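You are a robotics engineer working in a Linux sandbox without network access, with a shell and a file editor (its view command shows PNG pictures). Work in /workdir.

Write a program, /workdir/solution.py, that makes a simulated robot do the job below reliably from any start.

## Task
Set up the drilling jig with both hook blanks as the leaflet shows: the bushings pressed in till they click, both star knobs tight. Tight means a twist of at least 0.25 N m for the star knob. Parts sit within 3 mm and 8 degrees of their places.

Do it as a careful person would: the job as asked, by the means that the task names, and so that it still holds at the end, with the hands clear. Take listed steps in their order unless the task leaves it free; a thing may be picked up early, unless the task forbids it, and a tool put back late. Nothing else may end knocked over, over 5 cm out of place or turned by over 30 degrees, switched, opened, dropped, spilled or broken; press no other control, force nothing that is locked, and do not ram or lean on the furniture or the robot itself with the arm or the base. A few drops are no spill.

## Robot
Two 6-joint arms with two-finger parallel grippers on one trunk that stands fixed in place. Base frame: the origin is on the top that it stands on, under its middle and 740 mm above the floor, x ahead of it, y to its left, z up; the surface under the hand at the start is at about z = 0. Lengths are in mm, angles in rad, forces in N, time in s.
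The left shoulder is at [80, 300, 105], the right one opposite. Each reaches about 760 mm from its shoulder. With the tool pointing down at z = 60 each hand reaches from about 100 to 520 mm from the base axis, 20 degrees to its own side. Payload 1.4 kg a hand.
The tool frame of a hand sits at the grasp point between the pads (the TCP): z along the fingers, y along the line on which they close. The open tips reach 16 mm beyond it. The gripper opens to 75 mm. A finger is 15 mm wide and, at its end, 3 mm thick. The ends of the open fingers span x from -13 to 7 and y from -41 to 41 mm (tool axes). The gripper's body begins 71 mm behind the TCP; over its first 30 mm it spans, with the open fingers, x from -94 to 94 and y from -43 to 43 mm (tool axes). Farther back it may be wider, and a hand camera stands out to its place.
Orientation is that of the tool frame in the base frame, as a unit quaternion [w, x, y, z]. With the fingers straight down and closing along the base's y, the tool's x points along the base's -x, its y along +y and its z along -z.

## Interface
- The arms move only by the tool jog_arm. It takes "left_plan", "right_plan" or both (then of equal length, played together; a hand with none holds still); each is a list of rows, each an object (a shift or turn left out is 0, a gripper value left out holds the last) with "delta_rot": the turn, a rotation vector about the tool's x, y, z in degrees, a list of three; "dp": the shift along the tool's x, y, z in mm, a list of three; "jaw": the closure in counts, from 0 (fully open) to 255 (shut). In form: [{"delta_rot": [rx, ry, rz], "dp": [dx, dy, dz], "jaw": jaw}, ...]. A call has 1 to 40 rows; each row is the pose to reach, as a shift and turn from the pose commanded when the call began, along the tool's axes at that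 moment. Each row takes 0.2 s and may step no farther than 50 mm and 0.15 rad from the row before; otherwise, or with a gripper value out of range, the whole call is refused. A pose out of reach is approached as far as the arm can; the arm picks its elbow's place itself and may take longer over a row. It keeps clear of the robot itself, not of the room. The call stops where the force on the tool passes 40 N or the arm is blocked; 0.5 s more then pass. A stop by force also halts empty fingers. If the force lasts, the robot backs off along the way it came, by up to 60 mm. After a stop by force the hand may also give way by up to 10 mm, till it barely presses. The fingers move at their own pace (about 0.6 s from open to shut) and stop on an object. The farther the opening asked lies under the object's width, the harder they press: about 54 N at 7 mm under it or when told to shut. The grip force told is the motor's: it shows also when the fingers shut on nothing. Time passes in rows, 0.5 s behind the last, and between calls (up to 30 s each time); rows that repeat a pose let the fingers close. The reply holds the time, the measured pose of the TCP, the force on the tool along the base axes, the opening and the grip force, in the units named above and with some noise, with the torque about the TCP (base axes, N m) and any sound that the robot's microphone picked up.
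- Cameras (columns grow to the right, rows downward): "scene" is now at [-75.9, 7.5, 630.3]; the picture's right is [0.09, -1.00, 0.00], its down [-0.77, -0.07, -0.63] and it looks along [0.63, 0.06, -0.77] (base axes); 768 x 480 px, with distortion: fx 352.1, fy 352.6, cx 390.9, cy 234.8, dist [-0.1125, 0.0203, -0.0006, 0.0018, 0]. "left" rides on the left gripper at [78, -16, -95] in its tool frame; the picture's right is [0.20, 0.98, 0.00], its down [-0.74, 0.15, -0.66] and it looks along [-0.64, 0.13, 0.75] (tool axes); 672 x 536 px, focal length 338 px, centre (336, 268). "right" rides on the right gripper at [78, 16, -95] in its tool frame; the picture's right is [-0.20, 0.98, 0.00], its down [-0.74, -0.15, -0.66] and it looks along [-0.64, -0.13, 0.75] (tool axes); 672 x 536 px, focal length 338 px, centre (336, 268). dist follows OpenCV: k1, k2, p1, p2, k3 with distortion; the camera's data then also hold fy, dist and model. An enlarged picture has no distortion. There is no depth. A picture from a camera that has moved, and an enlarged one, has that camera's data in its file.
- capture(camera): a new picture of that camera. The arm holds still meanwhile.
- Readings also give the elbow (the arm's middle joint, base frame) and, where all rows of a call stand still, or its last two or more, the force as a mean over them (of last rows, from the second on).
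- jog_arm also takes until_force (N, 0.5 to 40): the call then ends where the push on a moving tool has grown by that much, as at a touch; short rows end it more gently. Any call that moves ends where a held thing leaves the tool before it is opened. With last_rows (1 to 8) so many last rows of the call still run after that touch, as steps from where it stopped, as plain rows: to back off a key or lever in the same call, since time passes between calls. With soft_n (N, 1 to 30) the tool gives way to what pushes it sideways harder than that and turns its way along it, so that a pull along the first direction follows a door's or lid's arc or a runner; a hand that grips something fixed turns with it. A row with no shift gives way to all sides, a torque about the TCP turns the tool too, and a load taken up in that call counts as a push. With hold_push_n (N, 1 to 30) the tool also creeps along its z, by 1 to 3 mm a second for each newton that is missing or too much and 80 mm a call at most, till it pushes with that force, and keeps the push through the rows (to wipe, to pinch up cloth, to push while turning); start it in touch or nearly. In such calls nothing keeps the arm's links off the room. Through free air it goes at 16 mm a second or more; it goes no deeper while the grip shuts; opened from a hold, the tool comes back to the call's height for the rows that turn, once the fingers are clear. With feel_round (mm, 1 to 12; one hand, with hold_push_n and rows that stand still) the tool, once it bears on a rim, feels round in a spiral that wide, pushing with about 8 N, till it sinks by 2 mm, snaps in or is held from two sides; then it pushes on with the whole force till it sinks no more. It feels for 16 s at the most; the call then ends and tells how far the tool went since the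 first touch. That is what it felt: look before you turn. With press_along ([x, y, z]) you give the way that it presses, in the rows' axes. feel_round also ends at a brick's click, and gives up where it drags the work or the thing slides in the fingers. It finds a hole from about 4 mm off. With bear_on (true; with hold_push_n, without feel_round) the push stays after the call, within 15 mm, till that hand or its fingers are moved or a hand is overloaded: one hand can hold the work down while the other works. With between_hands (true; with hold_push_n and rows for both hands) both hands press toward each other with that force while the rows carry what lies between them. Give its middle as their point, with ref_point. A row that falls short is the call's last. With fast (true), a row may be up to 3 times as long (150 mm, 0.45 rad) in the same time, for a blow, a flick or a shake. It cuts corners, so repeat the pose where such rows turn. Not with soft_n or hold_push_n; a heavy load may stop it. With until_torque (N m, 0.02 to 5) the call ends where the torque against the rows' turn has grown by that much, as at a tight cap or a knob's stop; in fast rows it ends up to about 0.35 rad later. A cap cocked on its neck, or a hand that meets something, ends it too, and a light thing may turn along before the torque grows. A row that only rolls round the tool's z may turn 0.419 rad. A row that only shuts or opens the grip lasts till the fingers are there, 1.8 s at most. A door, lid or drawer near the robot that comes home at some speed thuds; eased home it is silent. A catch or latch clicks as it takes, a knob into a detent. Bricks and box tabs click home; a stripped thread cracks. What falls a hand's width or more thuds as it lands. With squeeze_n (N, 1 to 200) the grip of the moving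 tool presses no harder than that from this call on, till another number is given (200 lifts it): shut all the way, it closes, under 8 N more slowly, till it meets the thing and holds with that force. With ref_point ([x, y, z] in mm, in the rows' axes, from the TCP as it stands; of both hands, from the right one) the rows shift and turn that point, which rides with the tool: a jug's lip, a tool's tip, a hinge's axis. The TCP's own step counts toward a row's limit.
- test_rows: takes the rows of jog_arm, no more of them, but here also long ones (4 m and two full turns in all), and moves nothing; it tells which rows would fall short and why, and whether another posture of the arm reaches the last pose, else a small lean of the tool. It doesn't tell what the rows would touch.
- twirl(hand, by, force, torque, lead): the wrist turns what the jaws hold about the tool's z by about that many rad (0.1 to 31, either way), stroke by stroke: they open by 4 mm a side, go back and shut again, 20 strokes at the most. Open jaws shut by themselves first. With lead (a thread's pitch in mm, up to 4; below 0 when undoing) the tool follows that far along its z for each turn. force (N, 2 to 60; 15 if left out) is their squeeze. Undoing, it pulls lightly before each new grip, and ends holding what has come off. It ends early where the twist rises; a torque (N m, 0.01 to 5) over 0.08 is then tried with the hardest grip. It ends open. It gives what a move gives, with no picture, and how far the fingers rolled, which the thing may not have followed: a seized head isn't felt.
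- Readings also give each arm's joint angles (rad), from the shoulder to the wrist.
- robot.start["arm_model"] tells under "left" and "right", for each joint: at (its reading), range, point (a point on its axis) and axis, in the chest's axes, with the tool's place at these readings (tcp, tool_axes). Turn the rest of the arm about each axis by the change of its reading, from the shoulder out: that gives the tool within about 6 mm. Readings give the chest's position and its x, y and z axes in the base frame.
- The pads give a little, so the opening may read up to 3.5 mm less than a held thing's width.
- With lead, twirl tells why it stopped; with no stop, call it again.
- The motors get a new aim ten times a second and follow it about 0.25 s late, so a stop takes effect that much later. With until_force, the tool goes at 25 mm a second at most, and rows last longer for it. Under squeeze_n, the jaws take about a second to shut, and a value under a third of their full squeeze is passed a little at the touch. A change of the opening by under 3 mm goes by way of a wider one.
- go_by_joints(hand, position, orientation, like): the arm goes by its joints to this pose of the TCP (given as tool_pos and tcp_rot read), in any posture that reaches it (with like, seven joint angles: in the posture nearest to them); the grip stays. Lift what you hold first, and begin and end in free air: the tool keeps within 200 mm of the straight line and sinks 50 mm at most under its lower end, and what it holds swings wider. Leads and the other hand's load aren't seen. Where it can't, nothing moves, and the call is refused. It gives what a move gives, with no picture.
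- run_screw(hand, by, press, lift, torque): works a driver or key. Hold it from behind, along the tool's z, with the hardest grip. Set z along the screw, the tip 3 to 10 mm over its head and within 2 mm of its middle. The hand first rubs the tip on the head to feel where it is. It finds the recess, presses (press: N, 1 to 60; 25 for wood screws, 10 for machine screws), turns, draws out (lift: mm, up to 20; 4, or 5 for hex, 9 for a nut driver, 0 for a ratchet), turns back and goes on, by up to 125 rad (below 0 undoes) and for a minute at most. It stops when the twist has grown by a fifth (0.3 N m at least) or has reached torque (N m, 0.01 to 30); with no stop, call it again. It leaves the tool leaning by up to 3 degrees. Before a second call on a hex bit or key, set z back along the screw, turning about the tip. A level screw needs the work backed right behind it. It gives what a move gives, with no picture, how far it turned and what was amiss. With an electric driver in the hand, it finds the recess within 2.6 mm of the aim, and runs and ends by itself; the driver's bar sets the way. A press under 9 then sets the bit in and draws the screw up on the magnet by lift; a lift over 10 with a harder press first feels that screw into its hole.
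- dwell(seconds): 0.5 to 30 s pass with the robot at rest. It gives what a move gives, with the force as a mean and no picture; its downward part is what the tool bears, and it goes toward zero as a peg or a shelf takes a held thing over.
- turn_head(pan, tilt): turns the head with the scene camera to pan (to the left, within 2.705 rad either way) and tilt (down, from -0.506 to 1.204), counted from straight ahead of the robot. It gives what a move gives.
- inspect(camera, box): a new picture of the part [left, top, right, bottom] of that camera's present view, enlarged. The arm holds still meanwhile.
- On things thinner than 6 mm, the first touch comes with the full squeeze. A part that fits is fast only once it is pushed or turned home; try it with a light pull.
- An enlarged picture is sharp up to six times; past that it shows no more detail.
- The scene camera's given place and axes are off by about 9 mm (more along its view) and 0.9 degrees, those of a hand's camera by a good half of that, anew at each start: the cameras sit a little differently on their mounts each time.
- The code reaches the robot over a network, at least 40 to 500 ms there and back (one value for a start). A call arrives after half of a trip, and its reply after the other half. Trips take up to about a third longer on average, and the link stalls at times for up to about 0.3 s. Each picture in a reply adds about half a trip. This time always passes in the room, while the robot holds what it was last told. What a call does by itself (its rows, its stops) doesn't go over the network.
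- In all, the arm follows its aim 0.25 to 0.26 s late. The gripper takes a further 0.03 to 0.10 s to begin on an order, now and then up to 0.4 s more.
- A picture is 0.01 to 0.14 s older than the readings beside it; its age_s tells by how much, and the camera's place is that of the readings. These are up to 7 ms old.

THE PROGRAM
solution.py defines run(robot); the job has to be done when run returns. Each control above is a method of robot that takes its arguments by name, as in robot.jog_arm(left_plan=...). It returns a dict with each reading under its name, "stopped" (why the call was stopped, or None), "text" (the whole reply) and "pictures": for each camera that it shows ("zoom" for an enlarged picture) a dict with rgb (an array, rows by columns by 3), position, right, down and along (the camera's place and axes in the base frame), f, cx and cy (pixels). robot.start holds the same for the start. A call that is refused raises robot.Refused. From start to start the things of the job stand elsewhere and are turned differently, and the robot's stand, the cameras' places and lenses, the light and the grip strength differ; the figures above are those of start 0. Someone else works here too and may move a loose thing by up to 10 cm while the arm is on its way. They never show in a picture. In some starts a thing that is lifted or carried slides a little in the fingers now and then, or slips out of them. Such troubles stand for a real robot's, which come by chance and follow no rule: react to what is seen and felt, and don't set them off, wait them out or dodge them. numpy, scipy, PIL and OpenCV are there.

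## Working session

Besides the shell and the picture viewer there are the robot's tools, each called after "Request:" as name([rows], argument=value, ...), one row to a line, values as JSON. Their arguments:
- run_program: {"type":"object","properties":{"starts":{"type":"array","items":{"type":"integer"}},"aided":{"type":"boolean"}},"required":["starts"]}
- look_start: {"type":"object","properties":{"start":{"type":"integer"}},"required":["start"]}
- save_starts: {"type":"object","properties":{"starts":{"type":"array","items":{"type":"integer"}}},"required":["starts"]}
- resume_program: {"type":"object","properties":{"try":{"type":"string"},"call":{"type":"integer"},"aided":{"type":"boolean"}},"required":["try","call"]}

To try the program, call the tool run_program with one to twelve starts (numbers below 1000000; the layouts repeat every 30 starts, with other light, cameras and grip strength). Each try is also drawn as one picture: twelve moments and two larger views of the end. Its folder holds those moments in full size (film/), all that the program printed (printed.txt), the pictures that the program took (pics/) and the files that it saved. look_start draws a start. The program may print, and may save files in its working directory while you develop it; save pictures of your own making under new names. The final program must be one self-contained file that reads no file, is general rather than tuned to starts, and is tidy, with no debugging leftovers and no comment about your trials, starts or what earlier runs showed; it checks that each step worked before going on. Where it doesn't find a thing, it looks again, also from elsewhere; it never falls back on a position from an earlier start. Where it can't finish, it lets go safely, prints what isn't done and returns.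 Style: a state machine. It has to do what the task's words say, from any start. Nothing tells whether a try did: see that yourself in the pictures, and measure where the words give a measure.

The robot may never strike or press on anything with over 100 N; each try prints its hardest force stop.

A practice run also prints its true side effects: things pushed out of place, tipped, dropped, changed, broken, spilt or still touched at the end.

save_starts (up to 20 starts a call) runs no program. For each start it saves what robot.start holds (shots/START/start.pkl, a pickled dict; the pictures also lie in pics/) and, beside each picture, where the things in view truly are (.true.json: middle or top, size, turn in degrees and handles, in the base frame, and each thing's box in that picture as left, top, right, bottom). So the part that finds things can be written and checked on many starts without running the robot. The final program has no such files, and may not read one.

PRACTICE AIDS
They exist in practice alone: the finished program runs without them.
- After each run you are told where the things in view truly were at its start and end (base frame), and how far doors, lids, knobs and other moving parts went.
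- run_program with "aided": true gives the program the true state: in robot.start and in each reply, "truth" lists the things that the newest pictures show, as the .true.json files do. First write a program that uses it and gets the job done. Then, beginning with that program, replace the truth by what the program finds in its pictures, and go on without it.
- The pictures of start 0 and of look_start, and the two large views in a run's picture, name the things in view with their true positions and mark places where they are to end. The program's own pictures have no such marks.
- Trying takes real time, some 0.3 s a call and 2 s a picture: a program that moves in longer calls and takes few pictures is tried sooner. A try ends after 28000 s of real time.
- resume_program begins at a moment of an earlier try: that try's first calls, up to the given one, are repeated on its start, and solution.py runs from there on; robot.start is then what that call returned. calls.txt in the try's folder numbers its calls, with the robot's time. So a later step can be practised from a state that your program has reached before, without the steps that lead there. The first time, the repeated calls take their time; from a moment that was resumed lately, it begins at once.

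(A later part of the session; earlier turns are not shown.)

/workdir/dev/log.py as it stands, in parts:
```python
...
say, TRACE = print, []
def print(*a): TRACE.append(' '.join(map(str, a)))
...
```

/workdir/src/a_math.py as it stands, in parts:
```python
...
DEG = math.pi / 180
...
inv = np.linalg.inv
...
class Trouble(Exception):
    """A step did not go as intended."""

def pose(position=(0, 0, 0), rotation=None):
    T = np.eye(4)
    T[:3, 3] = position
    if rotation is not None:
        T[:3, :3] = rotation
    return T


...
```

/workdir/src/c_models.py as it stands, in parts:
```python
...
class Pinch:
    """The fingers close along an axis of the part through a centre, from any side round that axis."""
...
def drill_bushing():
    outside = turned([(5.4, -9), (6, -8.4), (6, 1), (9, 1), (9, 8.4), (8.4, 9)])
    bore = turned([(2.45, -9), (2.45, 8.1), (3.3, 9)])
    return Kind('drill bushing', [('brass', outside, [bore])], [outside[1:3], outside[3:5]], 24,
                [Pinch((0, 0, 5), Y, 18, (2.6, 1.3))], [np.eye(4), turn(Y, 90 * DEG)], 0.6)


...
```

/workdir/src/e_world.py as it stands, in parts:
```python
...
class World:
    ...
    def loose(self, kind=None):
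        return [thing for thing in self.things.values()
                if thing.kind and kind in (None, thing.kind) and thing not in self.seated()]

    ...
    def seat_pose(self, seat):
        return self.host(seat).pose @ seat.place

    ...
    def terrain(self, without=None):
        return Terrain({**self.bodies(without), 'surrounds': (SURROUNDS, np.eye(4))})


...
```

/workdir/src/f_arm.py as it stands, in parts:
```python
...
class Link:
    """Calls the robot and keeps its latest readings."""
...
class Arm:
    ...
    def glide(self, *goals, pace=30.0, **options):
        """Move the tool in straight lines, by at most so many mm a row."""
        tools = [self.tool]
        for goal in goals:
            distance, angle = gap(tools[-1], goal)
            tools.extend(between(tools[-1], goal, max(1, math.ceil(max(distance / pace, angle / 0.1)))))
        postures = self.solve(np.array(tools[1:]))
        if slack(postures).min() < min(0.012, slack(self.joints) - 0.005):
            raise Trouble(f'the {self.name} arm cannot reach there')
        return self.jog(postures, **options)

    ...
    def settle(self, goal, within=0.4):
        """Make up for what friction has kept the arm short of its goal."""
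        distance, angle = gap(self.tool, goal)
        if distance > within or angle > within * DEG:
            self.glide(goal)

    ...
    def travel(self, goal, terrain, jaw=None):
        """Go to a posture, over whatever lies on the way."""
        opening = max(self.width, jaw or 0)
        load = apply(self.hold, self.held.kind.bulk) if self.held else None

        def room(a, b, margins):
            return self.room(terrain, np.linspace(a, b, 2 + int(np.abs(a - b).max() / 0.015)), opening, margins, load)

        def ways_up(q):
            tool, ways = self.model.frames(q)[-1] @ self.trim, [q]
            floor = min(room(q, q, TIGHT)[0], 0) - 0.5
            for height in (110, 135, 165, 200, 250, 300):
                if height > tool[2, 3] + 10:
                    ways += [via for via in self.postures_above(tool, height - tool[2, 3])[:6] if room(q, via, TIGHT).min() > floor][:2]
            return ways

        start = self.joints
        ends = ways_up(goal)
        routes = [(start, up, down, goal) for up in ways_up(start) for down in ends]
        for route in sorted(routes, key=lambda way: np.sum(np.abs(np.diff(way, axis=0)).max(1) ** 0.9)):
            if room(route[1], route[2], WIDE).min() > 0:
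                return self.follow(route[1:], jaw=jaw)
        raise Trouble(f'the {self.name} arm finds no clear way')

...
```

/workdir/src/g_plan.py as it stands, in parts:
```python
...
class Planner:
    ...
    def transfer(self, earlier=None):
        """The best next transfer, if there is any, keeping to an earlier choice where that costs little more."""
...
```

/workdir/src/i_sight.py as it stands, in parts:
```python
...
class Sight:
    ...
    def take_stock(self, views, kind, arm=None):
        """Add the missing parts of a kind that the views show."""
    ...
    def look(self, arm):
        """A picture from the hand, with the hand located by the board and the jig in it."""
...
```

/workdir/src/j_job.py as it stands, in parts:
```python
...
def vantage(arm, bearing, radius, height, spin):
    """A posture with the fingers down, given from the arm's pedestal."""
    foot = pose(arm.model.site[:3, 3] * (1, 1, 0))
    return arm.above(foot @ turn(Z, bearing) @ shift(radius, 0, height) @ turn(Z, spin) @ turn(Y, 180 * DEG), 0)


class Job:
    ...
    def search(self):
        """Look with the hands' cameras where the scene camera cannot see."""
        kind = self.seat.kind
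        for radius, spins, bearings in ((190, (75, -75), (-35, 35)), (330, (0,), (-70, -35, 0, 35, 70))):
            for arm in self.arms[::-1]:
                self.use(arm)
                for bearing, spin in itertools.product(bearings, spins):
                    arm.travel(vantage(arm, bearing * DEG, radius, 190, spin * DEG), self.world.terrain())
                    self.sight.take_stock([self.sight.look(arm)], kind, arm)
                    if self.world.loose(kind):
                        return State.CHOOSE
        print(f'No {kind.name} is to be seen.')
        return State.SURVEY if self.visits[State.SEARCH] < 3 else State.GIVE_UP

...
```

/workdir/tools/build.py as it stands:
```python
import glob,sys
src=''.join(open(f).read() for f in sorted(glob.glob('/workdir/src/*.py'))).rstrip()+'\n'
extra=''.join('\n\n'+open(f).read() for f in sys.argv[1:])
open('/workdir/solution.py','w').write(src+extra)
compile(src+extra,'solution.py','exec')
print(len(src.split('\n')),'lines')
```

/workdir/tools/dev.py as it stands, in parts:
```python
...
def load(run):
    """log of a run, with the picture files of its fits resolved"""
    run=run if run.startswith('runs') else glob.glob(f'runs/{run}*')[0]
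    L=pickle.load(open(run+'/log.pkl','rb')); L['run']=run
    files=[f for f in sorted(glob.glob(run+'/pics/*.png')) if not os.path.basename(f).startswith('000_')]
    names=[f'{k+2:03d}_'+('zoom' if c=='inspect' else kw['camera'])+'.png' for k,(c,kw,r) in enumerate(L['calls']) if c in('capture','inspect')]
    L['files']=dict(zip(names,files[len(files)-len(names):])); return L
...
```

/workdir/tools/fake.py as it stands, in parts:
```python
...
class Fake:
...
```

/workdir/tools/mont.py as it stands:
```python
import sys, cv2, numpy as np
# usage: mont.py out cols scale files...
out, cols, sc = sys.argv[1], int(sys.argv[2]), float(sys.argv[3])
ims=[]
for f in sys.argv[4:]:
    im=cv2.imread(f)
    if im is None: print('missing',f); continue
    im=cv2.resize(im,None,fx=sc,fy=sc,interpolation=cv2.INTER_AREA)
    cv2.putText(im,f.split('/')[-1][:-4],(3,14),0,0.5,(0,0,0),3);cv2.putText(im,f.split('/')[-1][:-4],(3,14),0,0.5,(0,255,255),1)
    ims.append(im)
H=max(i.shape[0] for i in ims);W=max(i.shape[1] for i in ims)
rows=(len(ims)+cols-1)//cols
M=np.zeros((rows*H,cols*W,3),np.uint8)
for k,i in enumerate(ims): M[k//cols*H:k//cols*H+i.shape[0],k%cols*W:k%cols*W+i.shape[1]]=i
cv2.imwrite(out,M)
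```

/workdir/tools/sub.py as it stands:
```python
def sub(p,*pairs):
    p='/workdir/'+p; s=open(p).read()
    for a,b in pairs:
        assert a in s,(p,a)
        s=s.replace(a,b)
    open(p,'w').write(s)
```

```bash
cd /workdir; grep -v '^    #\|      fit' /tmp/fake16/trace.txt | sed -n '1,30p;60,90p' | cut -c1-220; echo; grep -v '^    #\|      fit' /tmp/fake19/trace.txt | cut -c1-220| head -60; python -c "
import json
for n in (16,19):
  for o in json.load(open(f'shots/{n}/pics/000_scene.true.json'))['things']: print(n,o['name'],o['centre'],o.get('yaw'),o.get('tilt'))
"
```

```text
== [0] call 0 t0 ORIENT  
== [1] call 16 t26 SURVEY  
      find0 018_zoom.png nest plate 0.2s | 0.75 [ -0.2 199.3  22.9] t0 y-0
      find1 019_zoom.png nest plate 0.2s | 0.77 [ -0.  199.3  22.9] t0 y-0
      find2 020_zoom.png nest plate 0.0s
      find3 018_zoom.png hook blank 0.3s | 0.95 [ 19.6 385.3   9.5] t0 y43 | 0.85 [152.6 335.7  19.9] t90 y99
      find4 019_zoom.png hook blank 0.5s | 0.94 [-12.1 375.5   9.4] t0 y131 | 0.87 [152.5 335.3  20.1] t90 y101 | 0.26 [ -78.4 -174.4   34.3] t88 y-176
      find5 020_zoom.png hook blank 0.2s | 0.27 [ -78.  -174.6   34.5] t88 y-176
      find6 018_zoom.png guide bar 0.0s
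      find7 019_zoom.png guide bar 0.2s | 0.92 [   0.2 -179.4   23.9] t0 y0
      find8 020_zoom.png guide bar 0.2s | 0.91 [   0.  -179.5   24.1] t0 y-0
      find9 018_zoom.png drill bushing 0.0s
      find10 019_zoom.png drill bushing 0.4s | 0.89 [ -67.8 -253.3   19.9] t0 y-8 | 0.80 [160.5 -50.1   8.8] t85 y104
      find11 020_zoom.png drill bushing 0.3s | 0.90 [ -67.8 -253.2   19.9] t0 y-6 | 0.66 [157.6 -48.8  10.9] t164 y128
      find12 018_zoom.png star knob 0.0s
      find13 019_zoom.png star knob 1.7s | 0.90 [-115.6 -123.9   23.5] t0 y-7 | 0.86 [ 146.7 -358.2   12.4] t0 y49
      find14 020_zoom.png star knob 1.5s | 0.91 [ 146.6 -358.3   12.5] t0 y49 | 0.90 [-115.5 -123.3   23.5] t0 y-6
== [2] call 19 t26 CHOOSE  
== [3] call 19 t26 APPROACH nest plate left lean 15 cost 3.3 final True
== [4] call 21 t29 GRASP nest plate left lean 15 cost 3.3 final True
== [5] call 27 t32 CARRY nest plate 
== [6] call 29 t37 INSERT nest plate 
== [7] call 35 t50 INSERT nest plate 
   misfit [0.1 3.8]
== [8] call 43 t56 CHECK nest plate 
   misfit [0.3 0.1]
== [9] call 44 t56 CHOOSE nest plate 
== [10] call 44 t56 APPROACH left blank left lean 8 cost 0.2 final True
      find15 047_left.png hook blank 0.2s | 0.97 [ 20.2 387.    9.3] t0 y43
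      find16 048_zoom.png hook blank 0.3s | 0.96 [ 20.  386.8   9.5] t0 y43
   misfit [ 0.2 -0.3]
== [31] call 124 t138 CHOOSE right blank 
== [32] call 124 t138 APPROACH guide bar right lean 8 cost 0.2 final True
== [33] call 126 t141 GRASP guide bar right lean 7 cost 0.2 final True
== [34] call 132 t144 CARRY guide bar 
== [35] call 134 t149 INSERT guide bar 
   misfit [ 0.1 22. ]
== [36] call 140 t154 INSERT guide bar 
   misfit [0.2 0.6]
== [37] call 148 t160 CHECK guide bar 
   misfit [0.5 0.9]
== [38] call 149 t160 CHOOSE guide bar 
== [39] call 149 t160 APPROACH left bushing right lean 25 cost 22.3 final False
      find23 152_right.png drill bushing 0.3s | 0.81 [161.3 -50.    8.8] t84 y-172
      find24 153_zoom.png drill bushing 0.5s | 0.46 [155.8 -48.8  11.7] t155 y-176
== [40] call 152 t164 EXAMINE left bushing 
      find25 155_right.png drill bushing 0.3s | 0.68 [160.1 -51.2  10. ] t51 y-159
      find26 156_zoom.png drill bushing 0.5s | 0.87 [160.6 -49.7   9. ] t180 y-23
== [41] call 155 t167 CHOOSE left bushing 
== [42] call 155 t167 EXAMINE left bushing 
      find27 158_right.png drill bushing 0.3s | 0.82 [156.7 -48.7   9. ] t0 y-1
      find28 159_zoom.png drill bushing 0.5s | 0.60 [160.9 -49.6   8.8] t67 y178
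== [43] call 158 t171 CHOOSE left bushing 
== [44] call 158 t171 APPROACH left bushing right lean 22 cost 17.1 final False
      find29 161_right.png drill bushing 0.3s | 0.80 [161.1 -50.3   8.8] t82 y179
      find30 162_zoom.png drill bushing 0.5s | 0.52 [158.  -49.   10.8] t166 y85
== [45] call 161 t172 EXAMINE left bushing 
      find31 164_right.png drill bushing 0.2s | 0.82 [161.2 -49.8   8.6] t83 y178
      find32 165_zoom.png drill bushing 0.4s | 0.62 [161.  -49.9   8.8] t87 y137
== [46] call 164 t174 CHOOSE left bushing 
== [47] call 164 t174 APPROACH left bushing right lean 20 cost 33.2 final False

== [0] call 0 t0 ORIENT  
== [1] call 16 t26 SURVEY  
      find0 018_zoom.png nest plate 0.2s | 0.87 [ -0.5 199.1  23.1] t0 y-0
      find1 019_zoom.png nest plate 0.2s | 0.87 [ -0.4 199.1  23.1] t0 y-0
      find2 020_zoom.png nest plate 0.0s
      find3 018_zoom.png hook blank 0.2s | 0.91 [-171.1  212.1    9.5] t0 y62
      find4 019_zoom.png hook blank 0.4s | 0.92 [-171.1  212.3    9.4] t0 y62 | 0.22 [ -76.5 -175.3   31.1] t90 y180
      find5 020_zoom.png hook blank 0.2s | 0.22 [ -76.5 -175.5   31. ] t90 y180
      find6 018_zoom.png guide bar 0.0s
      find7 019_zoom.png guide bar 0.2s | 0.93 [  -0.4 -180.2   24.1] t0 y0
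      find8 020_zoom.png guide bar 0.2s | 0.93 [  -0.5 -180.3   24.1] t0 y0
      find9 018_zoom.png drill bushing 0.0s
      find10 019_zoom.png drill bushing 0.2s | 0.81 [-102.2 -248.9   20. ] t0 y-8
      find11 020_zoom.png drill bushing 0.3s | 0.92 [  -7.4 -371.5    8.9] t0 y-7 | 0.81 [-102.3 -248.7   20.1] t0 y-7
      find12 018_zoom.png star knob 0.0s
      find13 019_zoom.png star knob 0.7s | 0.88 [ 132.8 -261.6   23.5] t0 y26
      find14 020_zoom.png star knob 1.3s | 0.86 [  46.4 -388.4   12.5] t0 y50 | 0.85 [ 142.2 -263.7   13.1] t0 y26
== [2] call 19 t26 CHOOSE  
== [3] call 19 t26 APPROACH nest plate left lean 0 cost 1.3 final True
== [4] call 21 t29 GRASP nest plate left lean 0 cost 1.3 final True
== [5] call 27 t33 CARRY nest plate 
== [6] call 29 t37 INSERT nest plate 
   misfit [0.3 4. ]
== [7] call 37 t44 CHECK nest plate 
   misfit [ 0.8 -0.1]
== [8] call 38 t44 CHOOSE nest plate 
== [9] call 38 t44 APPROACH left blank left lean 0 cost 0.1 final True
      find15 041_left.png hook blank 0.2s | 0.97 [-171.2  213.     9.3] t0 y62
      find16 042_zoom.png hook blank 0.3s | 0.98 [-171.2  213.     9.4] t0 y62
== [10] call 41 t49 GRASP left blank left lean -0 cost 0.1 final True
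== [11] call 47 t52 CARRY left blank 
== [12] call 49 t58 INSERT left blank 
   misfit [2.2 3.7]
== [13] call 59 t74 CHECK left blank 
   misfit [0.4 0.4]
== [14] call 61 t74 CHOOSE left blank 
== [15] call 61 t74 SEARCH right blank 
search: the right arm finds no clear way
== [16] call 62 t78 RECOVER right blank 
== [17] call 63 t78 SURVEY right blank 
      find17 065_zoom.png hook blank 0.0s
      find18 066_zoom.png hook blank 0.2s | 0.22 [ -76.4 -175.3   31. ] t90 y-180
      find19 067_zoom.png hook blank 0.2s | 0.22 [ -76.4 -175.6   30.9] t90 y180
      find20 065_zoom.png guide bar 0.0s
      find21 066_zoom.png guide bar 0.2s | 0.92 [  -0.4 -180.2   24.1] t0 y0
      find22 067_zoom.png guide bar 0.2s | 0.93 [  -0.3 -180.3   23.9] t0 y0
      find23 065_zoom.png drill bushing 0.0s
      find24 066_zoom.png drill bushing 0.2s | 0.84 [-102.3 -248.8   20.1] t0 y-8
      find25 067_zoom.png drill bushing 0.3s | 0.91 [  -7.4 -371.4    9. ] t0 y-8 | 0.84 [-102.3 -248.6   20.1] t0 y-7
      find26 065_zoom.png star knob 0.0s
      find27 066_zoom.png star knob 0.7s | 0.90 [ 142.5 -263.6   13.1] t0 y25
      find28 067_zoom.png star knob 1.4s | 0.87 [  46.5 -388.4   12.4] t0 y49 | 0.87 [ 142.1 -263.7   13.1] t0 y26
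== [18] call 66 t78 CHOOSE right blank 
== [19] call 66 t78 SEARCH right blank 
search: the right arm finds no clear way
== [20] call 66 t78 RECOVER right blank 
== [21] call 67 t79 SURVEY right blank 
      find29 069_zoom.png hook blank 0.0s
      find30 070_zoom.png hook blank 0.2s | 0.22 [ -76.5 -175.3   31.1] t90 y-180
      find31 071_zoom.png hook blank 0.2s | 0.26 [ -81.9 -178.8   39. ] t102 y-179
16 red nest plate [358.0, 148.0, 23.0] 0.0 0
16 guide bar [358.0, -232.0, 24.0] 0.0 0
16 hook blank [511.0, 285.0, 20.0] 100.0 90
16 hook blank [378.0, 335.0, 10.0] 43.0 0
16 drill bushing [290.0, -306.0, 20.0] -131.0 0
16 star knob [505.0, -411.0, 13.0] -166.0 0
16 drill bushing [519.0, -102.0, 9.0] 54.0 180
16 star knob [242.0, -176.0, 24.0] 65.0 0
16 jig base [373.0, -52.0, 41.0] -90.0 0
16 jig build board [358.0, -52.0, 11.0] -90.0 0
16 drilling jig leaflet [625.0, -68.0, 133.0] -89.0 0
19 red nest plate [358.0, 348.0, 23.0] 0.0 0
19 guide bar [358.0, -32.0, 24.0] 0.0 0
19 hook blank [187.0, 361.0, 10.0] 62.0 0
19 hook blank [418.0, 526.0, 10.0] 32.0 0
19 drill bushing [351.0, -224.0, 9.0] 72.0 0
19 star knob [405.0, -241.0, 13.0] 119.0 0
19 drill bushing [256.0, -101.0, 20.0] 168.0 0
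19 star knob [501.0, -116.0, 13.0] -46.0 0
19 jig base [373.0, 148.0, 41.0] -90.0 0
19 jig build board [358.0, 148.0, 11.0] -90.0 0
19 drilling jig leaflet [608.0, 150.0, 133.0] -89.0 0
```

```bash
cd /workdir; python tools/mont.py /tmp/m.png 2 1 shots/16/pics/000_scene.png shots/19/pics/000_scene.png shots/9/pics/000_scene.png shots/14/pics/000_scene.png
```

```text
(no output)
```

View /tmp/m.png

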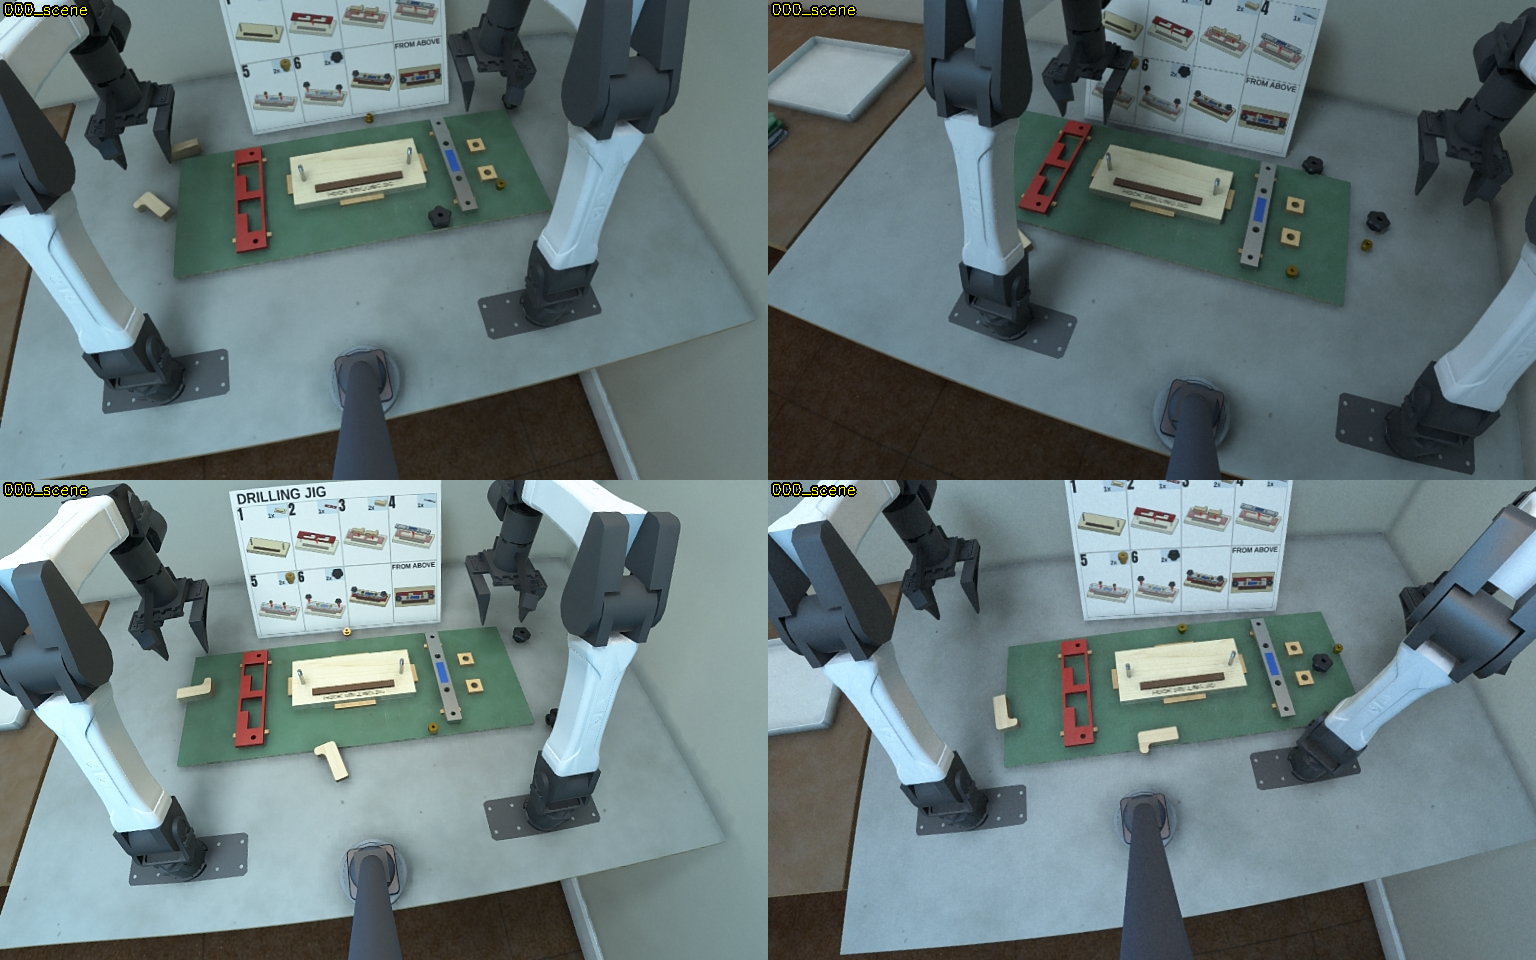

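```bash
cd /workdir; export OMP_NUM_THREADS=1; python - <<'E'
exec(open('tools/sub.py').read())
sub('src/c_models.py',("[Pinch((0, 0, 5), Y, 18, (2.6, 1.3))]","[Pinch((0, 0, 5), Y, 18, (2.6, 1.3)), Pinch((0, 0, -4), Y, 12, (2.6, 1.3), False)]"))
sub('src/j_job.py',('''                    arm.travel(vantage(arm, bearing * DEG, radius, 190, spin * DEG), self.world.terrain())
                    self.sight.take_stock([self.sight.look(arm)], kind, arm)
''','''                    with contextlib.suppress(NoWay):
                        arm.travel(vantage(arm, bearing * DEG, radius, 190, spin * DEG), self.world.terrain())
                        self.sight.take_stock([self.sight.look(arm)], kind, arm)
'''))
sub('src/a_math.py',('''

def pose(''','''

class NoWay(Trouble):
    """A move was not begun, as the arm cannot make it."""


def pose('''))
sub('src/f_arm.py',("raise Trouble(f'the {self.name} arm cannot reach there')","raise NoWay(f'the {self.name} arm cannot reach there')"),("raise Trouble(f'the {self.name} arm finds no clear way')","raise NoWay(f'the {self.name} arm finds no clear way')"))
E
cat > tools/plantest.py <<'E'
exec(open('/workdir/tools/fake.py').read().split("if __name__")[0])
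def setup(n):
    r=Fake(n); link=Link(r); arms=[Arm(link,'left',1),Arm(link,'right',-1)]
    for a in arms: a.model.site=r.B@a.stand
    return r,arms
def lean(T): return math.degrees(math.acos(np.clip(-T[2,2],-1,1)))
def chain(r,arms,part,seat):
    out=[]; T0=part.pose
    for k in range(5):
        P=Planner(r.w,arms,part,seat); t=P.transfer()
        if not t: out.append('NONE'); break
        out.append(f'{t.arm.name[0]} w{t.grip.pinch.width} c{t.cost:.1f} lean {lean(t.pick):.0f}>{lean(t.put):.0f}')
        if t.final: break
        part.pose=t.put@inv(t.grip.tool)
        part.pose=t.put@inv(t.pick)@part.pose if False else part.pose; r.settle(part); out[-1]+=f' at {part.pose[:2,3].round()} t{math.degrees(math.acos(np.clip(part.pose[2,2],-1,1))):.0f}'
    part.pose=T0; return out
if __name__=='__main__':
  for n in map(int,sys.argv[1:]):
    r,arms=setup(n); w=r.w
    for seat in w.seats:
        parts=w.loose(seat.kind)
        if not parts: say(n,seat.name,'no part'); continue
        part=max(parts,key=lambda p:p.pose[1,3]); t=time.time(); c=chain(r,arms,part,seat)
        if len(c)>1 or 'NONE' in c or float(c[0].split()[2][1:])>3: say(n,seat.name,part.pose[:3,3].round(),f't{math.degrees(math.acos(np.clip(part.pose[2,2],-1,1))):.0f}',c,f'{time.time()-t:.1f}s')
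        part.pose=w.seat_pose(seat); seat.part=part
E
python tools/plantest.py $(seq 0 19)
```

```text
2 left blank [-41. 371.   9.] t0 ['l w24 c5.1 lean 0>0'] 0.1s
2 right knob [ -43. -374.   20.] t90 ['r w40 c23.0 lean 23>53 at [-21. 220.] t0', 'r w40 c0.3 lean 8>8'] 1.0s
3 right blank [-152.  194.    9.] t0 ['r w24 c3.7 lean 30>30'] 0.1s
5 nest plate [  0. 200.  23.] t0 ['l w52 c3.3 lean 15>15'] 0.0s
5 left blank [-150.  298.   20.] t0 ['l w24 c12.3 lean 0>0 at [-220.  165.] t0', 'r w24 c0.2 lean 8>8'] 1.2s
6 right blank [155. 332.   9.] t0 ['l w24 c3.7 lean 8>8'] 0.1s
6 right knob no part
7 nest plate [  0. 200.  23.] t0 ['l w52 c3.4 lean 15>15'] 0.0s
7 left blank [ 42. 368.   9.] t0 ['l w24 c12.2 lean 0>0 at [-220.  220.] t0', 'r w24 c0.1 lean 0>0'] 1.0s
9 left bushing [155.   2.  12.] t156 ['l w18 c36.3 lean 23>45 at [-120.  275.] t90', 'r w18 c17.5 lean 45>45 at [-120.    0.] t0', 'l w18 c0.2 lean 0>0'] 12.4s
9 left knob [-132. -375.   20.] t90 ['r w40 c17.6 lean 38>53 at [-70. 275.] t0', 'l w40 c0.2 lean 7>8'] 1.7s
10 nest plate [  0. 200.  23.] t0 ['l w52 c3.3 lean 15>15'] 0.0s
10 right knob no part
11 nest plate [  0. 200.  23.] t0 ['l w52 c3.4 lean 15>15'] 0.0s
13 right blank [-154.  242.    9.] t0 ['l w24 c14.3 lean 8>8 at [-220.   55.] t0', 'r w24 c0.1 lean 0>0'] 1.0s
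14 left blank [-29. 333.  20.] t0 ['l w24 c12.2 lean 0>0 at [-220.  220.] t0', 'r w24 c0.1 lean 0>0'] 0.9s
14 left knob [-137. -265.   32.] t99 ['r w40 c24.0 lean 36>53 at [-71. 274.] t0', 'l w40 c0.2 lean 8>8'] 1.0s
15 left blank [-29. 282.  20.] t0 ['l w24 c12.2 lean 0>0 at [-220.  110.] t0', 'l w24 c0.1 lean 0>0'] 0.9s
16 nest plate [  0. 200.  23.] t0 ['l w52 c3.3 lean 15>15'] 0.0s
16 right blank [153. 337.  20.] t90 ['l w70 c41.7 lean 8>8 at [-70. 330.] t90', 'l w70 c23.5 lean 45>45 at [-220.  -55.] t0', 'r w24 c0.1 lean 0>0'] 7.6s
16 left bushing [161. -50.   9.] t180 ['r w12 c50.4 lean 22>52 at [-70. 275.] t105', 'l w18 c22.0 lean 45>45 at [-220.   56.] t0', 'r w18 c0.3 lean 8>8'] 12.4s
17 right blank [-96. 359.  20.] t0 ['l w24 c12.3 lean 0>0 at [-220.  110.] t0', 'l w24 c0.3 lean 8>8'] 1.5s
17 left knob [-154. -330.   12.] t0 ['r w40 c4.5 lean 30>30'] 0.1s
18 right blank [ 36. 325.  20.] t0 ['l w24 c12.2 lean 0>0 at [-220.  165.] t0', 'r w24 c0.1 lean 0>0'] 0.8s
19 right bushing [  -7. -372.    9.] t0 ['r w18 c3.3 lean 23>23'] 0.1s
19 left knob [ 143. -264.   13.] t0 ['r w40 c13.6 lean 8>8 at [-220. -165.] t0', 'l w40 c0.1 lean 0>0'] 0.5s
```

```bash
cd /workdir; python tools/build.py dev/log.py
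```

```text
1945 lines
```

Request:
run_program(starts=[0,8,4,13,2,16])

```text
start 0: the program ran to its end; ended at 130 s after 78 calls; force stops 0; side effects: none; picture: runs/015_start0/film.png
truly, at the start (base frame, mm): red nest plate middle [308.0, 248.0, 23.0], turned 0.0 degrees; guide bar middle [308.0, -132.0, 24.0], turned 0.0 degrees; hook blank middle [148.0, 134.0, 16.0], turned -14.0 degrees; hook blank middle [379.0, 426.0, 10.0], turned -16.0 degrees; drill bushing middle [318.0, -278.0, 20.0], turned 8.0 degrees; star knob middle [158.0, -303.0, 13.0], turned 145.0 degrees; drill bushing middle [415.0, 9.0, 20.0], turned -135.0 degrees; star knob middle [426.0, -50.0, 24.0], turned -115.0 degrees; jig base middle [323.0, 48.0, 41.0], turned -90.0 degrees; jig build board middle [308.0, 48.0, 11.0], turned -90.0 degrees; drilling jig leaflet middle [577.0, 6.0, 133.0], turned -88.0 degrees
truly, at the end (base frame, mm): red nest plate middle [326.0, 47.0, 33.0], turned -90.0 degrees; guide bar middle [308.0, -132.0, 24.0], turned 0.0 degrees; hook blank middle [148.0, 134.0, 16.0], turned -14.0 degrees; hook blank middle [379.0, 426.0, 10.0], turned -16.0 degrees; drill bushing middle [318.0, -278.0, 20.0], turned 8.0 degrees; star knob middle [158.0, -303.0, 13.0], turned 145.0 degrees; drill bushing middle [415.0, 9.0, 20.0], turned -135.0 degrees; star knob middle [426.0, -50.0, 24.0], turned -115.0 degrees; drilling jig leaflet middle [577.0, 6.0, 133.0], turned -88.0 degrees
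is no room to put the nest plate down / recover: there is no room to put the nest plate down / recover: there is no room to put the nest plate down / recover: there is no room to put the nest plate down / recover: there is no room to put the nest plate down / recover: there is no room to put the nest plate down / recover: there is no room to put the nest plate down / recover: there is no room to put the nest plate down / recover: there is no room to put the nest plate down / recover: there is no room to put the nest plate down / recover: there is no room to put the nest plate down / Not done: the nest plate is not in place; the left blank is not in place; the right blank is not in place; the

start 8: the program ran to its end; ended at 268 s after 189 calls; force stops 0; side effects: none; picture: runs/015_start8/film.png
truly, at the start (base frame, mm): red nest plate middle [358.0, 248.0, 23.0], turned 0.0 degrees; guide bar middle [358.0, -132.0, 24.0], turned 0.0 degrees; hook blank middle [234.0, 337.0, 21.0], turned -18.0 degrees; hook blank middle [342.0, 359.0, 21.0], turned -129.0 degrees; drill bushing middle [259.0, -257.0, 20.0], turned 53.0 degrees; star knob middle [325.0, -287.0, 24.0], turned -103.0 degrees; drill bushing middle [200.0, -232.0, 9.0], turned 67.0 degrees; star knob middle [212.0, -45.0, 13.0], turned 136.0 degrees; jig base middle [373.0, 48.0, 41.0], turned -90.0 degrees; jig build board middle [358.0, 48.0, 11.0], turned -90.0 degrees; drilling jig leaflet middle [624.0, 65.0, 133.0], turned -91.0 degrees
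truly, at the end (base frame, mm): red nest plate middle [391.0, 48.0, 55.0], turned -90.0 degrees; guide bar middle [358.0, -132.0, 24.0], turned 0.0 degrees; hook blank middle [234.0, 337.0, 21.0], turned -18.0 degrees; hook blank middle [342.0, 359.0, 21.0], turned -129.0 degrees; drill bushing middle [259.0, -257.0, 20.0], turned 53.0 degrees; star knob middle [325.0, -287.0, 24.0], turned -103.0 degrees; drill bushing middle [200.0, -232.0, 9.0], turned 67.0 degrees; star knob middle [212.0, -45.0, 13.0], turned 136.0 degrees; drilling jig leaflet middle [624.0, 65.0, 133.0], turned -91.0 degrees
insert: the nest plate does not go in from this grip / carry: the left arm was stopped: stopped in row 1 (left hand): the held thing left the tool; the commanded pos / insert: the nest plate does not go in from this grip / Not done: the nest plate is not in place; the left blank is not in place; the right blank is not in place; the

start 4: the program ran to its end; ended at 279 s after 175 calls; force stops 0; side effects: none; picture: runs/015_start4/film.png
truly, at the start (base frame, mm): red nest plate middle [358.0, 248.0, 23.0], turned 0.0 degrees; guide bar middle [358.0, -132.0, 24.0], turned 0.0 degrees; hook blank middle [292.0, 412.0, 16.0], turned 25.0 degrees; hook blank middle [412.0, 364.0, 21.0], turned -68.0 degrees; drill bushing middle [287.0, -279.0, 20.0], turned 34.0 degrees; star knob middle [439.0, -188.0, 24.0], turned -145.0 degrees; drill bushing middle [303.0, -322.0, 9.0], turned -136.0 degrees; star knob middle [344.0, -248.0, 24.0], turned -8.0 degrees; jig base middle [373.0, 48.0, 41.0], turned -90.0 degrees; jig build board middle [358.0, 48.0, 11.0], turned -90.0 degrees; drilling jig leaflet middle [630.0, -41.0, 133.0], turned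 -91.0 degrees
truly, at the end (base frame, mm): red nest plate middle [376.0, 48.0, 33.0], turned -90.0 degrees; guide bar middle [358.0, -132.0, 24.0], turned 0.0 degrees; hook blank middle [292.0, 413.0, 16.0], turned 25.0 degrees; hook blank middle [412.0, 364.0, 21.0], turned -68.0 degrees; drill bushing middle [287.0, -279.0, 20.0], turned 34.0 degrees; star knob middle [439.0, -188.0, 24.0], turned -145.0 degrees; drill bushing middle [303.0, -322.0, 9.0], turned -136.0 degrees; star knob middle [344.0, -248.0, 24.0], turned -8.0 degrees; drilling jig leaflet middle [630.0, -41.0, 133.0], turned -91.0 degrees
insert: the nest plate does not go in from this grip / insert: the nest plate does not go in from this grip / Not done: the nest plate is not in place; the left blank is not in place; the right blank is not in place; the

start 13: the program ran to its end; ended at 126 s after 82 calls; force stops 0; side effects: none; picture: runs/015_start13/film.png
truly, at the start (base frame, mm): red nest plate middle [308.0, 198.0, 23.0], turned 0.0 degrees; guide bar middle [308.0, -182.0, 24.0], turned 0.0 degrees; hook blank middle [154.0, 240.0, 10.0], turned -104.0 degrees; hook blank middle [414.0, 354.0, 16.0], turned -34.0 degrees; drill bushing middle [469.0, -329.0, 9.0], turned -45.0 degrees; star knob middle [188.0, -329.0, 24.0], turned 137.0 degrees; drill bushing middle [429.0, 41.0, 20.0], turned 100.0 degrees; star knob middle [212.0, -48.0, 24.0], turned -55.0 degrees; drilling jig leaflet middle [568.0, -67.0, 133.0], turned -94.0 degrees; jig base middle [323.0, -2.0, 41.0], turned -90.0 degrees; jig build board middle [308.0, -2.0, 11.0], turned -90.0 degrees
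truly, at the end (base frame, mm): red nest plate middle [326.0, -3.0, 33.0], turned -90.0 degrees; guide bar middle [308.0, -182.0, 24.0], turned 0.0 degrees; hook blank middle [154.0, 240.0, 10.0], turned -104.0 degrees; hook blank middle [414.0, 354.0, 16.0], turned -34.0 degrees; drill bushing middle [469.0, -329.0, 9.0], turned -45.0 degrees; star knob middle [188.0, -329.0, 24.0], turned 137.0 degrees; drill bushing middle [429.0, 41.0, 20.0], turned 100.0 degrees; star knob middle [212.0, -48.0, 24.0], turned -55.0 degrees; drilling jig leaflet middle [568.0, -67.0, 133.0], turned -94.0 degrees
is no room to put the nest plate down / recover: there is no room to put the nest plate down / recover: there is no room to put the nest plate down / recover: there is no room to put the nest plate down / recover: there is no room to put the nest plate down / recover: there is no room to put the nest plate down / recover: there is no room to put the nest plate down / recover: there is no room to put the nest plate down / recover: there is no room to put the nest plate down / recover: there is no room to put the nest plate down / recover: there is no room to put the nest plate down / Not done: the nest plate is not in place; the left blank is not in place; the right blank is not in place; the

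start 2: the program ran to its end; ended at 142 s after 83 calls; force stops 0; side effects: none; picture: runs/015_start2/film.png
truly, at the start (base frame, mm): red nest plate middle [258.0, 98.0, 23.0], turned 0.0 degrees; guide bar middle [258.0, -282.0, 24.0], turned 0.0 degrees; hook blank middle [217.0, 269.0, 10.0], turned -8.0 degrees; hook blank middle [380.0, -13.0, 21.0], turned -125.0 degrees; drill bushing middle [367.0, -133.0, 20.0], turned 62.0 degrees; star knob middle [215.0, -476.0, 19.0], turned 3.0 degrees; drill bushing middle [164.0, -232.0, 20.0], turned 177.0 degrees; star knob middle [322.0, -465.0, 13.0], turned 59.0 degrees; drilling jig leaflet middle [528.0, -102.0, 133.0], turned -90.0 degrees; jig base middle [273.0, -102.0, 41.0], turned -90.0 degrees; jig build board middle [258.0, -102.0, 11.0], turned -90.0 degrees
truly, at the end (base frame, mm): red nest plate middle [276.0, -102.0, 33.0], turned -90.0 degrees; guide bar middle [258.0, -282.0, 24.0], turned 0.0 degrees; hook blank middle [217.0, 269.0, 10.0], turned -8.0 degrees; hook blank middle [380.0, -13.0, 21.0], turned -125.0 degrees; drill bushing middle [367.0, -133.0, 20.0], turned 62.0 degrees; star knob middle [215.0, -476.0, 19.0], turned 3.0 degrees; drill bushing middle [164.0, -232.0, 20.0], turned 177.0 degrees; star knob middle [322.0, -465.0, 13.0], turned 59.0 degrees; drilling jig leaflet middle [528.0, -102.0, 133.0], turned -90.0 degrees
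is no room to put the nest plate down / recover: there is no room to put the nest plate down / recover: there is no room to put the nest plate down / recover: there is no room to put the nest plate down / recover: there is no room to put the nest plate down / recover: there is no room to put the nest plate down / recover: there is no room to put the nest plate down / recover: there is no room to put the nest plate down / recover: there is no room to put the nest plate down / recover: there is no room to put the nest plate down / recover: there is no room to put the nest plate down / Not done: the nest plate is not in place; the left blank is not in place; the right blank is not in place; the

start 16: the program ran to its end; ended at 408 s after 272 calls; force stops 0; side effects: none; picture: runs/015_start16/film.png
truly, at the start (base frame, mm): red nest plate middle [358.0, 148.0, 23.0], turned 0.0 degrees; guide bar middle [358.0, -232.0, 24.0], turned 0.0 degrees; hook blank middle [511.0, 285.0, 20.0], turned 100.0 degrees; hook blank middle [378.0, 335.0, 10.0], turned 43.0 degrees; drill bushing middle [290.0, -306.0, 20.0], turned -131.0 degrees; star knob middle [505.0, -411.0, 13.0], turned -166.0 degrees; drill bushing middle [519.0, -102.0, 9.0], turned 54.0 degrees; star knob middle [242.0, -176.0, 24.0], turned 65.0 degrees; jig base middle [373.0, -52.0, 41.0], turned -90.0 degrees; jig build board middle [358.0, -52.0, 11.0], turned -90.0 degrees; drilling jig leaflet middle [625.0, -68.0, 133.0], turned -89.0 degrees
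truly, at the end (base frame, mm): red nest plate middle [376.0, -53.0, 33.0], turned -90.0 degrees; guide bar middle [367.0, -53.0, 53.0], turned 90.0 degrees; hook blank middle [375.0, -97.0, 39.0], turned -91.0 degrees; hook blank middle [376.0, -10.0, 39.0], turned -90.0 degrees; drill bushing middle [290.0, -306.0, 20.0], turned -131.0 degrees; star knob middle [505.0, -411.0, 13.0], turned -166.0 degrees; drill bushing middle [188.0, -3.0, 9.0], turned 133.0 degrees; star knob middle [242.0, -176.0, 24.0], turned 65.0 degrees; drilling jig leaflet middle [625.0, -68.0, 133.0], turned -89.0 degrees
The left blank is not in its place yet. / Not done: the left bushing is not in place; the right bushing is not in place; the left knob is not in place;
```

```bash
cd /workdir; sed -n '/INSERT/,$p' runs/015_start0/trace.txt | cut -c1-260 | head -50
```

```text
== [6] call 29 t58 INSERT nest plate 
      fit132 031_left.png board sup 0.96 n460 [ 0.99 -0.54  0.85] [-0.34 -0.51  0.2 ] 0.1s
      fit133 031_left.png base sup 0.98 n204 [-0.02 -0.32  0.01] [ 0.   -0.    0.06] 0.1s
      fit134 032_zoom.png nest plate 0 sup 0.96 n326 [-0.08  0.04  0.18] [ 0.02 -0.09  0.03] 0.1s
    #32 t62.2 jog_a l n13 {'hold_push_n': 1.5} tool [17.22  2.17 81.45] F [0.8, -1.1, 0.7] Tz -0.02 w 51.1 54.2  
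    #33 t65.6 jog_a l n13 {'hold_push_n': 4} tool [17.36  2.51 76.14] F [-2.0, 2.6, 1.1] Tz -0.04 w 51.1 54.4  
      fit135 035_left.png board sup 0.92 n505 [-0.04  0.18 -0.16] [ 0.06  0.09 -0.04] 0.1s
      fit136 035_left.png nest plate 0 sup 0.95 n324 [-0.03  0.   -0.01] [-0.06  0.1   0.01] 0.1s
   misfit [ 0.6 29.6]
    #35 t67.6 jog_a l n4  tool [17.91  2.17 93.14] F [0.3, -0.6, -1.4] Tz 0.01 w 51.1 54.1  
== [7] call 35 t68 INSERT nest plate 
      fit137 037_left.png board sup 0.96 n404 [0.07 0.01 0.8 ] [-0.06 -0.07 -0.04] 0.1s
      fit138 037_left.png base sup 0.96 n140 [-0.07 -0.12 -0.  ] [-0.   -0.    0.18] 0.1s
      fit139 038_zoom.png nest plate 0 sup 0.96 n321 [0.01 0.01 0.01] [ 0.12  0.05 -0.  ] 0.1s
    #38 t71.8 jog_a l n13 {'hold_push_n': 1.5} tool [17.62  2.76 82.82] F [2.4, -2.1, 0.1] Tz -0.02 w 51.1 54.0  
    #39 t75.3 jog_a l n14 {'hold_push_n': 4} tool [17.4   2.87 61.84] F [0.5, 0.0, 1.0] Tz 0.01 w 51.1 53.6  
      fit140 041_left.png board sup 0.85 n464 [ 0.1  -0.53 -0.59] [ 0.2   0.08 -0.27] 0.1s
      fit141 041_left.png nest plate 0 sup 0.81 n337 [ 0.06 -0.01 -0.04] [ 0.01  0.   -0.03] 0.1s
   misfit [ 0.8 15.6]
    #41 t77.7 jog_a l n6  tool [19.04  1.86 92.53] F [1.7, -0.8, -0.3] Tz 0.04 w 51.1 54.0  
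== [8] call 41 t78 INSERT nest plate 
      fit142 043_left.png board sup 0.98 n402 [ 0.29 -0.05 -0.41] [ 0.13 -0.06 -0.19] 0.1s
      fit143 043_left.png base sup 0.96 n147 [-0.07 -0.12 -0.  ] [-0.   -0.    0.03] 0.1s
      fit144 044_zoom.png nest plate 0 sup 0.96 n309 [-0.05  0.    0.02] [-0.08 -0.01  0.04] 0.1s
    #44 t81.8 jog_a l n13 {'hold_push_n': 1.5} tool [17.02  2.9  83.64] F [0.9, -1.3, 0.0] Tz -0.01 w 51.1 54.1  
    #45 t85.3 jog_a l n14 {'hold_push_n': 4} tool [17.07  2.89 62.34] F [-0.8, -0.3, 0.0] Tz -0.03 w 51.1 54.4  
      fit145 047_left.png board sup 0.87 n467 [-0.33 -0.51 -0.49] [-0.04  0.26 -0.01] 0.1s
      fit146 047_left.png nest plate 0 sup 0.82 n335 [ 0.05 -0.   -0.03] [ 0.1   0.01 -0.04] 0.1s
   misfit [ 1.1 16.2]
    #47 t87.8 jog_a l n6  tool [16.95  2.32 92.93] F [0.2, 0.1, -1.8] Tz -0.06 w 51.1 53.5  
== [9] call 47 t88 INSERT nest plate 
      fit147 049_left.png board sup 0.97 n396 [-0.84 -0.43  0.04] [-0.13  0.14  0.07] 0.1s
      fit148 049_left.png base sup 0.98 n140 [-0.07 -0.07 -0.  ] [-0.   -0.    0.02] 0.1s
      fit149 050_zoom.png nest plate 0 sup 0.96 n310 [-0.05  0.    0.04] [-0.04  0.01  0.04] 0.1s
    #50 t91.9 jog_a l n13 {'hold_push_n': 1.5} tool [17.6   2.53 83.6 ] F [0.6, -0.8, -0.2] Tz -0.01 w 51.1 54.0  
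    #51 t95.5 jog_a l n14 {'hold_push_n': 4} tool [17.38  2.5  75.79] F [0.6, -0.7, 7.5] Tz -0.03 w 51.1 53.8  
      fit150 053_left.png board sup 0.95 n508 [ 0.13  0.06 -0.57] [ 0.15  0.16 -0.06] 0.1s
      fit151 053_left.png nest plate 0 sup 0.94 n330 [-0.03  0.01  0.  ] [ 0.04 -0.21 -0.02] 0.1s
   misfit [ 0.4 29.8]
    #53 t97.5 jog_a l n4  tool [17.52  2.46 91.6 ] F [0.3, -0.7, -2.0] Tz -0.02 w 51.1 54.0  
== [10] call 53 t98 INSERT nest plate 
      fit152 055_left.png board sup 0.98 n397 [ 0.28 -0.14  0.27] [ 0.05  0.06 -0.04] 0.1s
      fit153 055_left.png base sup 0.98 n141 [-0.04 -0.04 -0.  ] [-0.   -0.    0.04] 0.0s
      fit154 056_zoom.png nest plate 0 sup 0.96 n322 [ 0.05 -0.01 -0.04] [-0.09  0.06  0.05] 0.1s
    #56 t101.6 jog_a l n13 {'hold_push_n': 1.5} tool [16.91  2.68 83.51] F [1.8, -1.0, 0.3] Tz -0.01 w 51.1 53.7  
    #57 t105.2 jog_a l n14 {'hold_push_n': 4} tool [17.29  2.66 75.5 ] F [-2.0, 3.4, 0.7] Tz -0.03 w 51.1 53.8  
      fit155 059_left.png board sup 0.93 n500 [ 0.47  0.03 -0.92] [ 0.07  0.18 -0.09] 0.1s
      fit156 059_left.png nest plate 0 sup 0.94 n341 [-0.06  0.01  0.04] [-0.01  0.26 -0.02] 0.1s
   misfit [ 0.5 30. ]
    #59 t107.2 jog_a l n4  tool [18.12  2.18 93.01] F [-2.3, 1.2, -1.6] Tz 0.0 w 51.1 54.2  
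```

```bash
cd /workdir; cat > tools/tr.sh <<'E'
#!/bin/bash
# usage: tr.sh RUN first_state last_state [all]
f=$(ls -d /workdir/runs/$1*|head -1)/trace.txt
if [ -z "$2" ]; then grep -v '^    #\|^      ' $f | cut -c1-150; exit; fi
awk -v a=$2 -v b=$3 '/^== \[/{split($2,p,/[][]/); n=p[2]+0} n>=a&&n<=b' $f | { if [ -z "$4" ]; then grep -v ' board sup 0\.[6-9]\| base sup 0\.[6-9]'; else cat; fi; } | sed -E "s/ +/ /g; s/\[ /[/g; s/ jog_a//; s/ [0-9.]+s$//; s/'//g; s/hold_push_n: /hp/; s/_(left|right|zoom).png//; s/; the commanded pose.*//" | cut -c1-230
E
chmod +x tools/tr.sh; tools/tr.sh 015_start16 | head -70
```

```text
== [0] call 0 t0 ORIENT  
== [1] call 16 t33 SURVEY  
== [2] call 19 t33 CHOOSE  
== [3] call 19 t33 APPROACH nest plate left lean 15 cost 3.1 final True
== [4] call 21 t46 GRASP nest plate left lean 15 cost 3.1 final True
== [5] call 28 t53 CARRY nest plate 
== [6] call 30 t58 INSERT nest plate 
   misfit [0.1 9.4]
== [7] call 38 t70 CHECK nest plate 
   misfit [0.5 0.6]
== [8] call 39 t70 CHOOSE nest plate 
== [9] call 39 t70 APPROACH left blank left lean 8 cost 0.2 final True
== [10] call 42 t75 GRASP left blank left lean 8 cost 0.2 final True
== [11] call 48 t82 CARRY left blank 
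== [12] call 50 t89 INSERT left blank 
   misfit [2.  0.2]
== [13] call 63 t109 CHECK left blank 
   misfit [3.4 0.4]
The left blank is not in its place yet.
== [14] call 67 t109 CHOOSE left blank 
== [15] call 67 t109 APPROACH left blank left lean 8 cost 0.2 final True
== [16] call 70 t113 GRASP left blank left lean 8 cost 0.2 final True
== [17] call 76 t120 CARRY left blank 
== [18] call 78 t123 INSERT left blank 
== [19] call 84 t138 INSERT left blank 
   misfit [1.5 0.3]
== [20] call 93 t152 CHECK left blank 
   misfit [ 2.4 -0.2]
== [21] call 95 t152 CHOOSE left blank 
== [22] call 95 t152 APPROACH right blank left lean -13 cost 15.2 final False
== [23] call 99 t161 EXAMINE right blank 
== [24] call 102 t165 CHOOSE right blank 
== [25] call 102 t165 APPROACH right blank left lean 8 cost 42.3 final False
== [26] call 105 t173 GRASP right blank left lean 8 cost 42.3 final False
== [27] call 112 t182 CARRY right blank 
== [28] call 114 t186 SET_DOWN right blank 
== [29] call 120 t192 CHOOSE right blank 
== [30] call 120 t192 APPROACH right blank left lean -47 cost 24.3 final False
== [31] call 123 t199 GRASP right blank left lean -45 cost 24.2 final False
== [32] call 129 t207 CARRY right blank 
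== [33] call 132 t216 SET_DOWN right blank 
== [34] call 138 t222 CHOOSE right blank 
== [35] call 138 t222 APPROACH right blank left lean 15 cost 0.8 final True
== [36] call 141 t226 GRASP right blank left lean 15 cost 0.8 final True
== [37] call 147 t233 CARRY right blank 
== [38] call 149 t239 INSERT right blank 
   misfit [2.5 1.7]
== [39] call 162 t260 CHECK right blank 
   misfit [1.1 0.9]
== [40] call 164 t260 CHOOSE right blank 
== [41] call 164 t260 APPROACH guide bar right lean 15 cost 0.9 final True
== [42] call 167 t267 GRASP guide bar right lean 15 cost 0.9 final True
== [43] call 173 t273 CARRY guide bar 
== [44] call 175 t279 INSERT guide bar 
   misfit [ 0.8 11.4]
== [45] call 182 t292 INSERT guide bar 
   misfit [0.2 1.9]
== [46] call 191 t306 CHECK guide bar 
   misfit [0.9 1.4]
== [47] call 192 t306 CHOOSE guide bar 
== [48] call 192 t306 APPROACH left bushing right lean 21 cost 22.0 final False
== [49] call 195 t316 GRASP left bushing right lean 18 cost 34.4 final False
== [50] call 202 t325 CARRY left bushing 
== [51] call 204 t330 SET_DOWN left bushing 
== [52] call 210 t336 CHOOSE left bushing 
== [53] call 210 t336 APPROACH left bushing right lean 46 cost 18.1 final False
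== [54] call 213 t344 APPROACH left bushing right lean -30 cost 40.6 final False
== [55] call 216 t350 APPROACH left bushing right lean -7 cost 1.7 final True
== [56] call 219 t356 GRASP left bushing right lean -7 cost 0.7 final True
== [57] call 221 t359 APPROACH left bushing right lean -7 cost 0.7 final True
```

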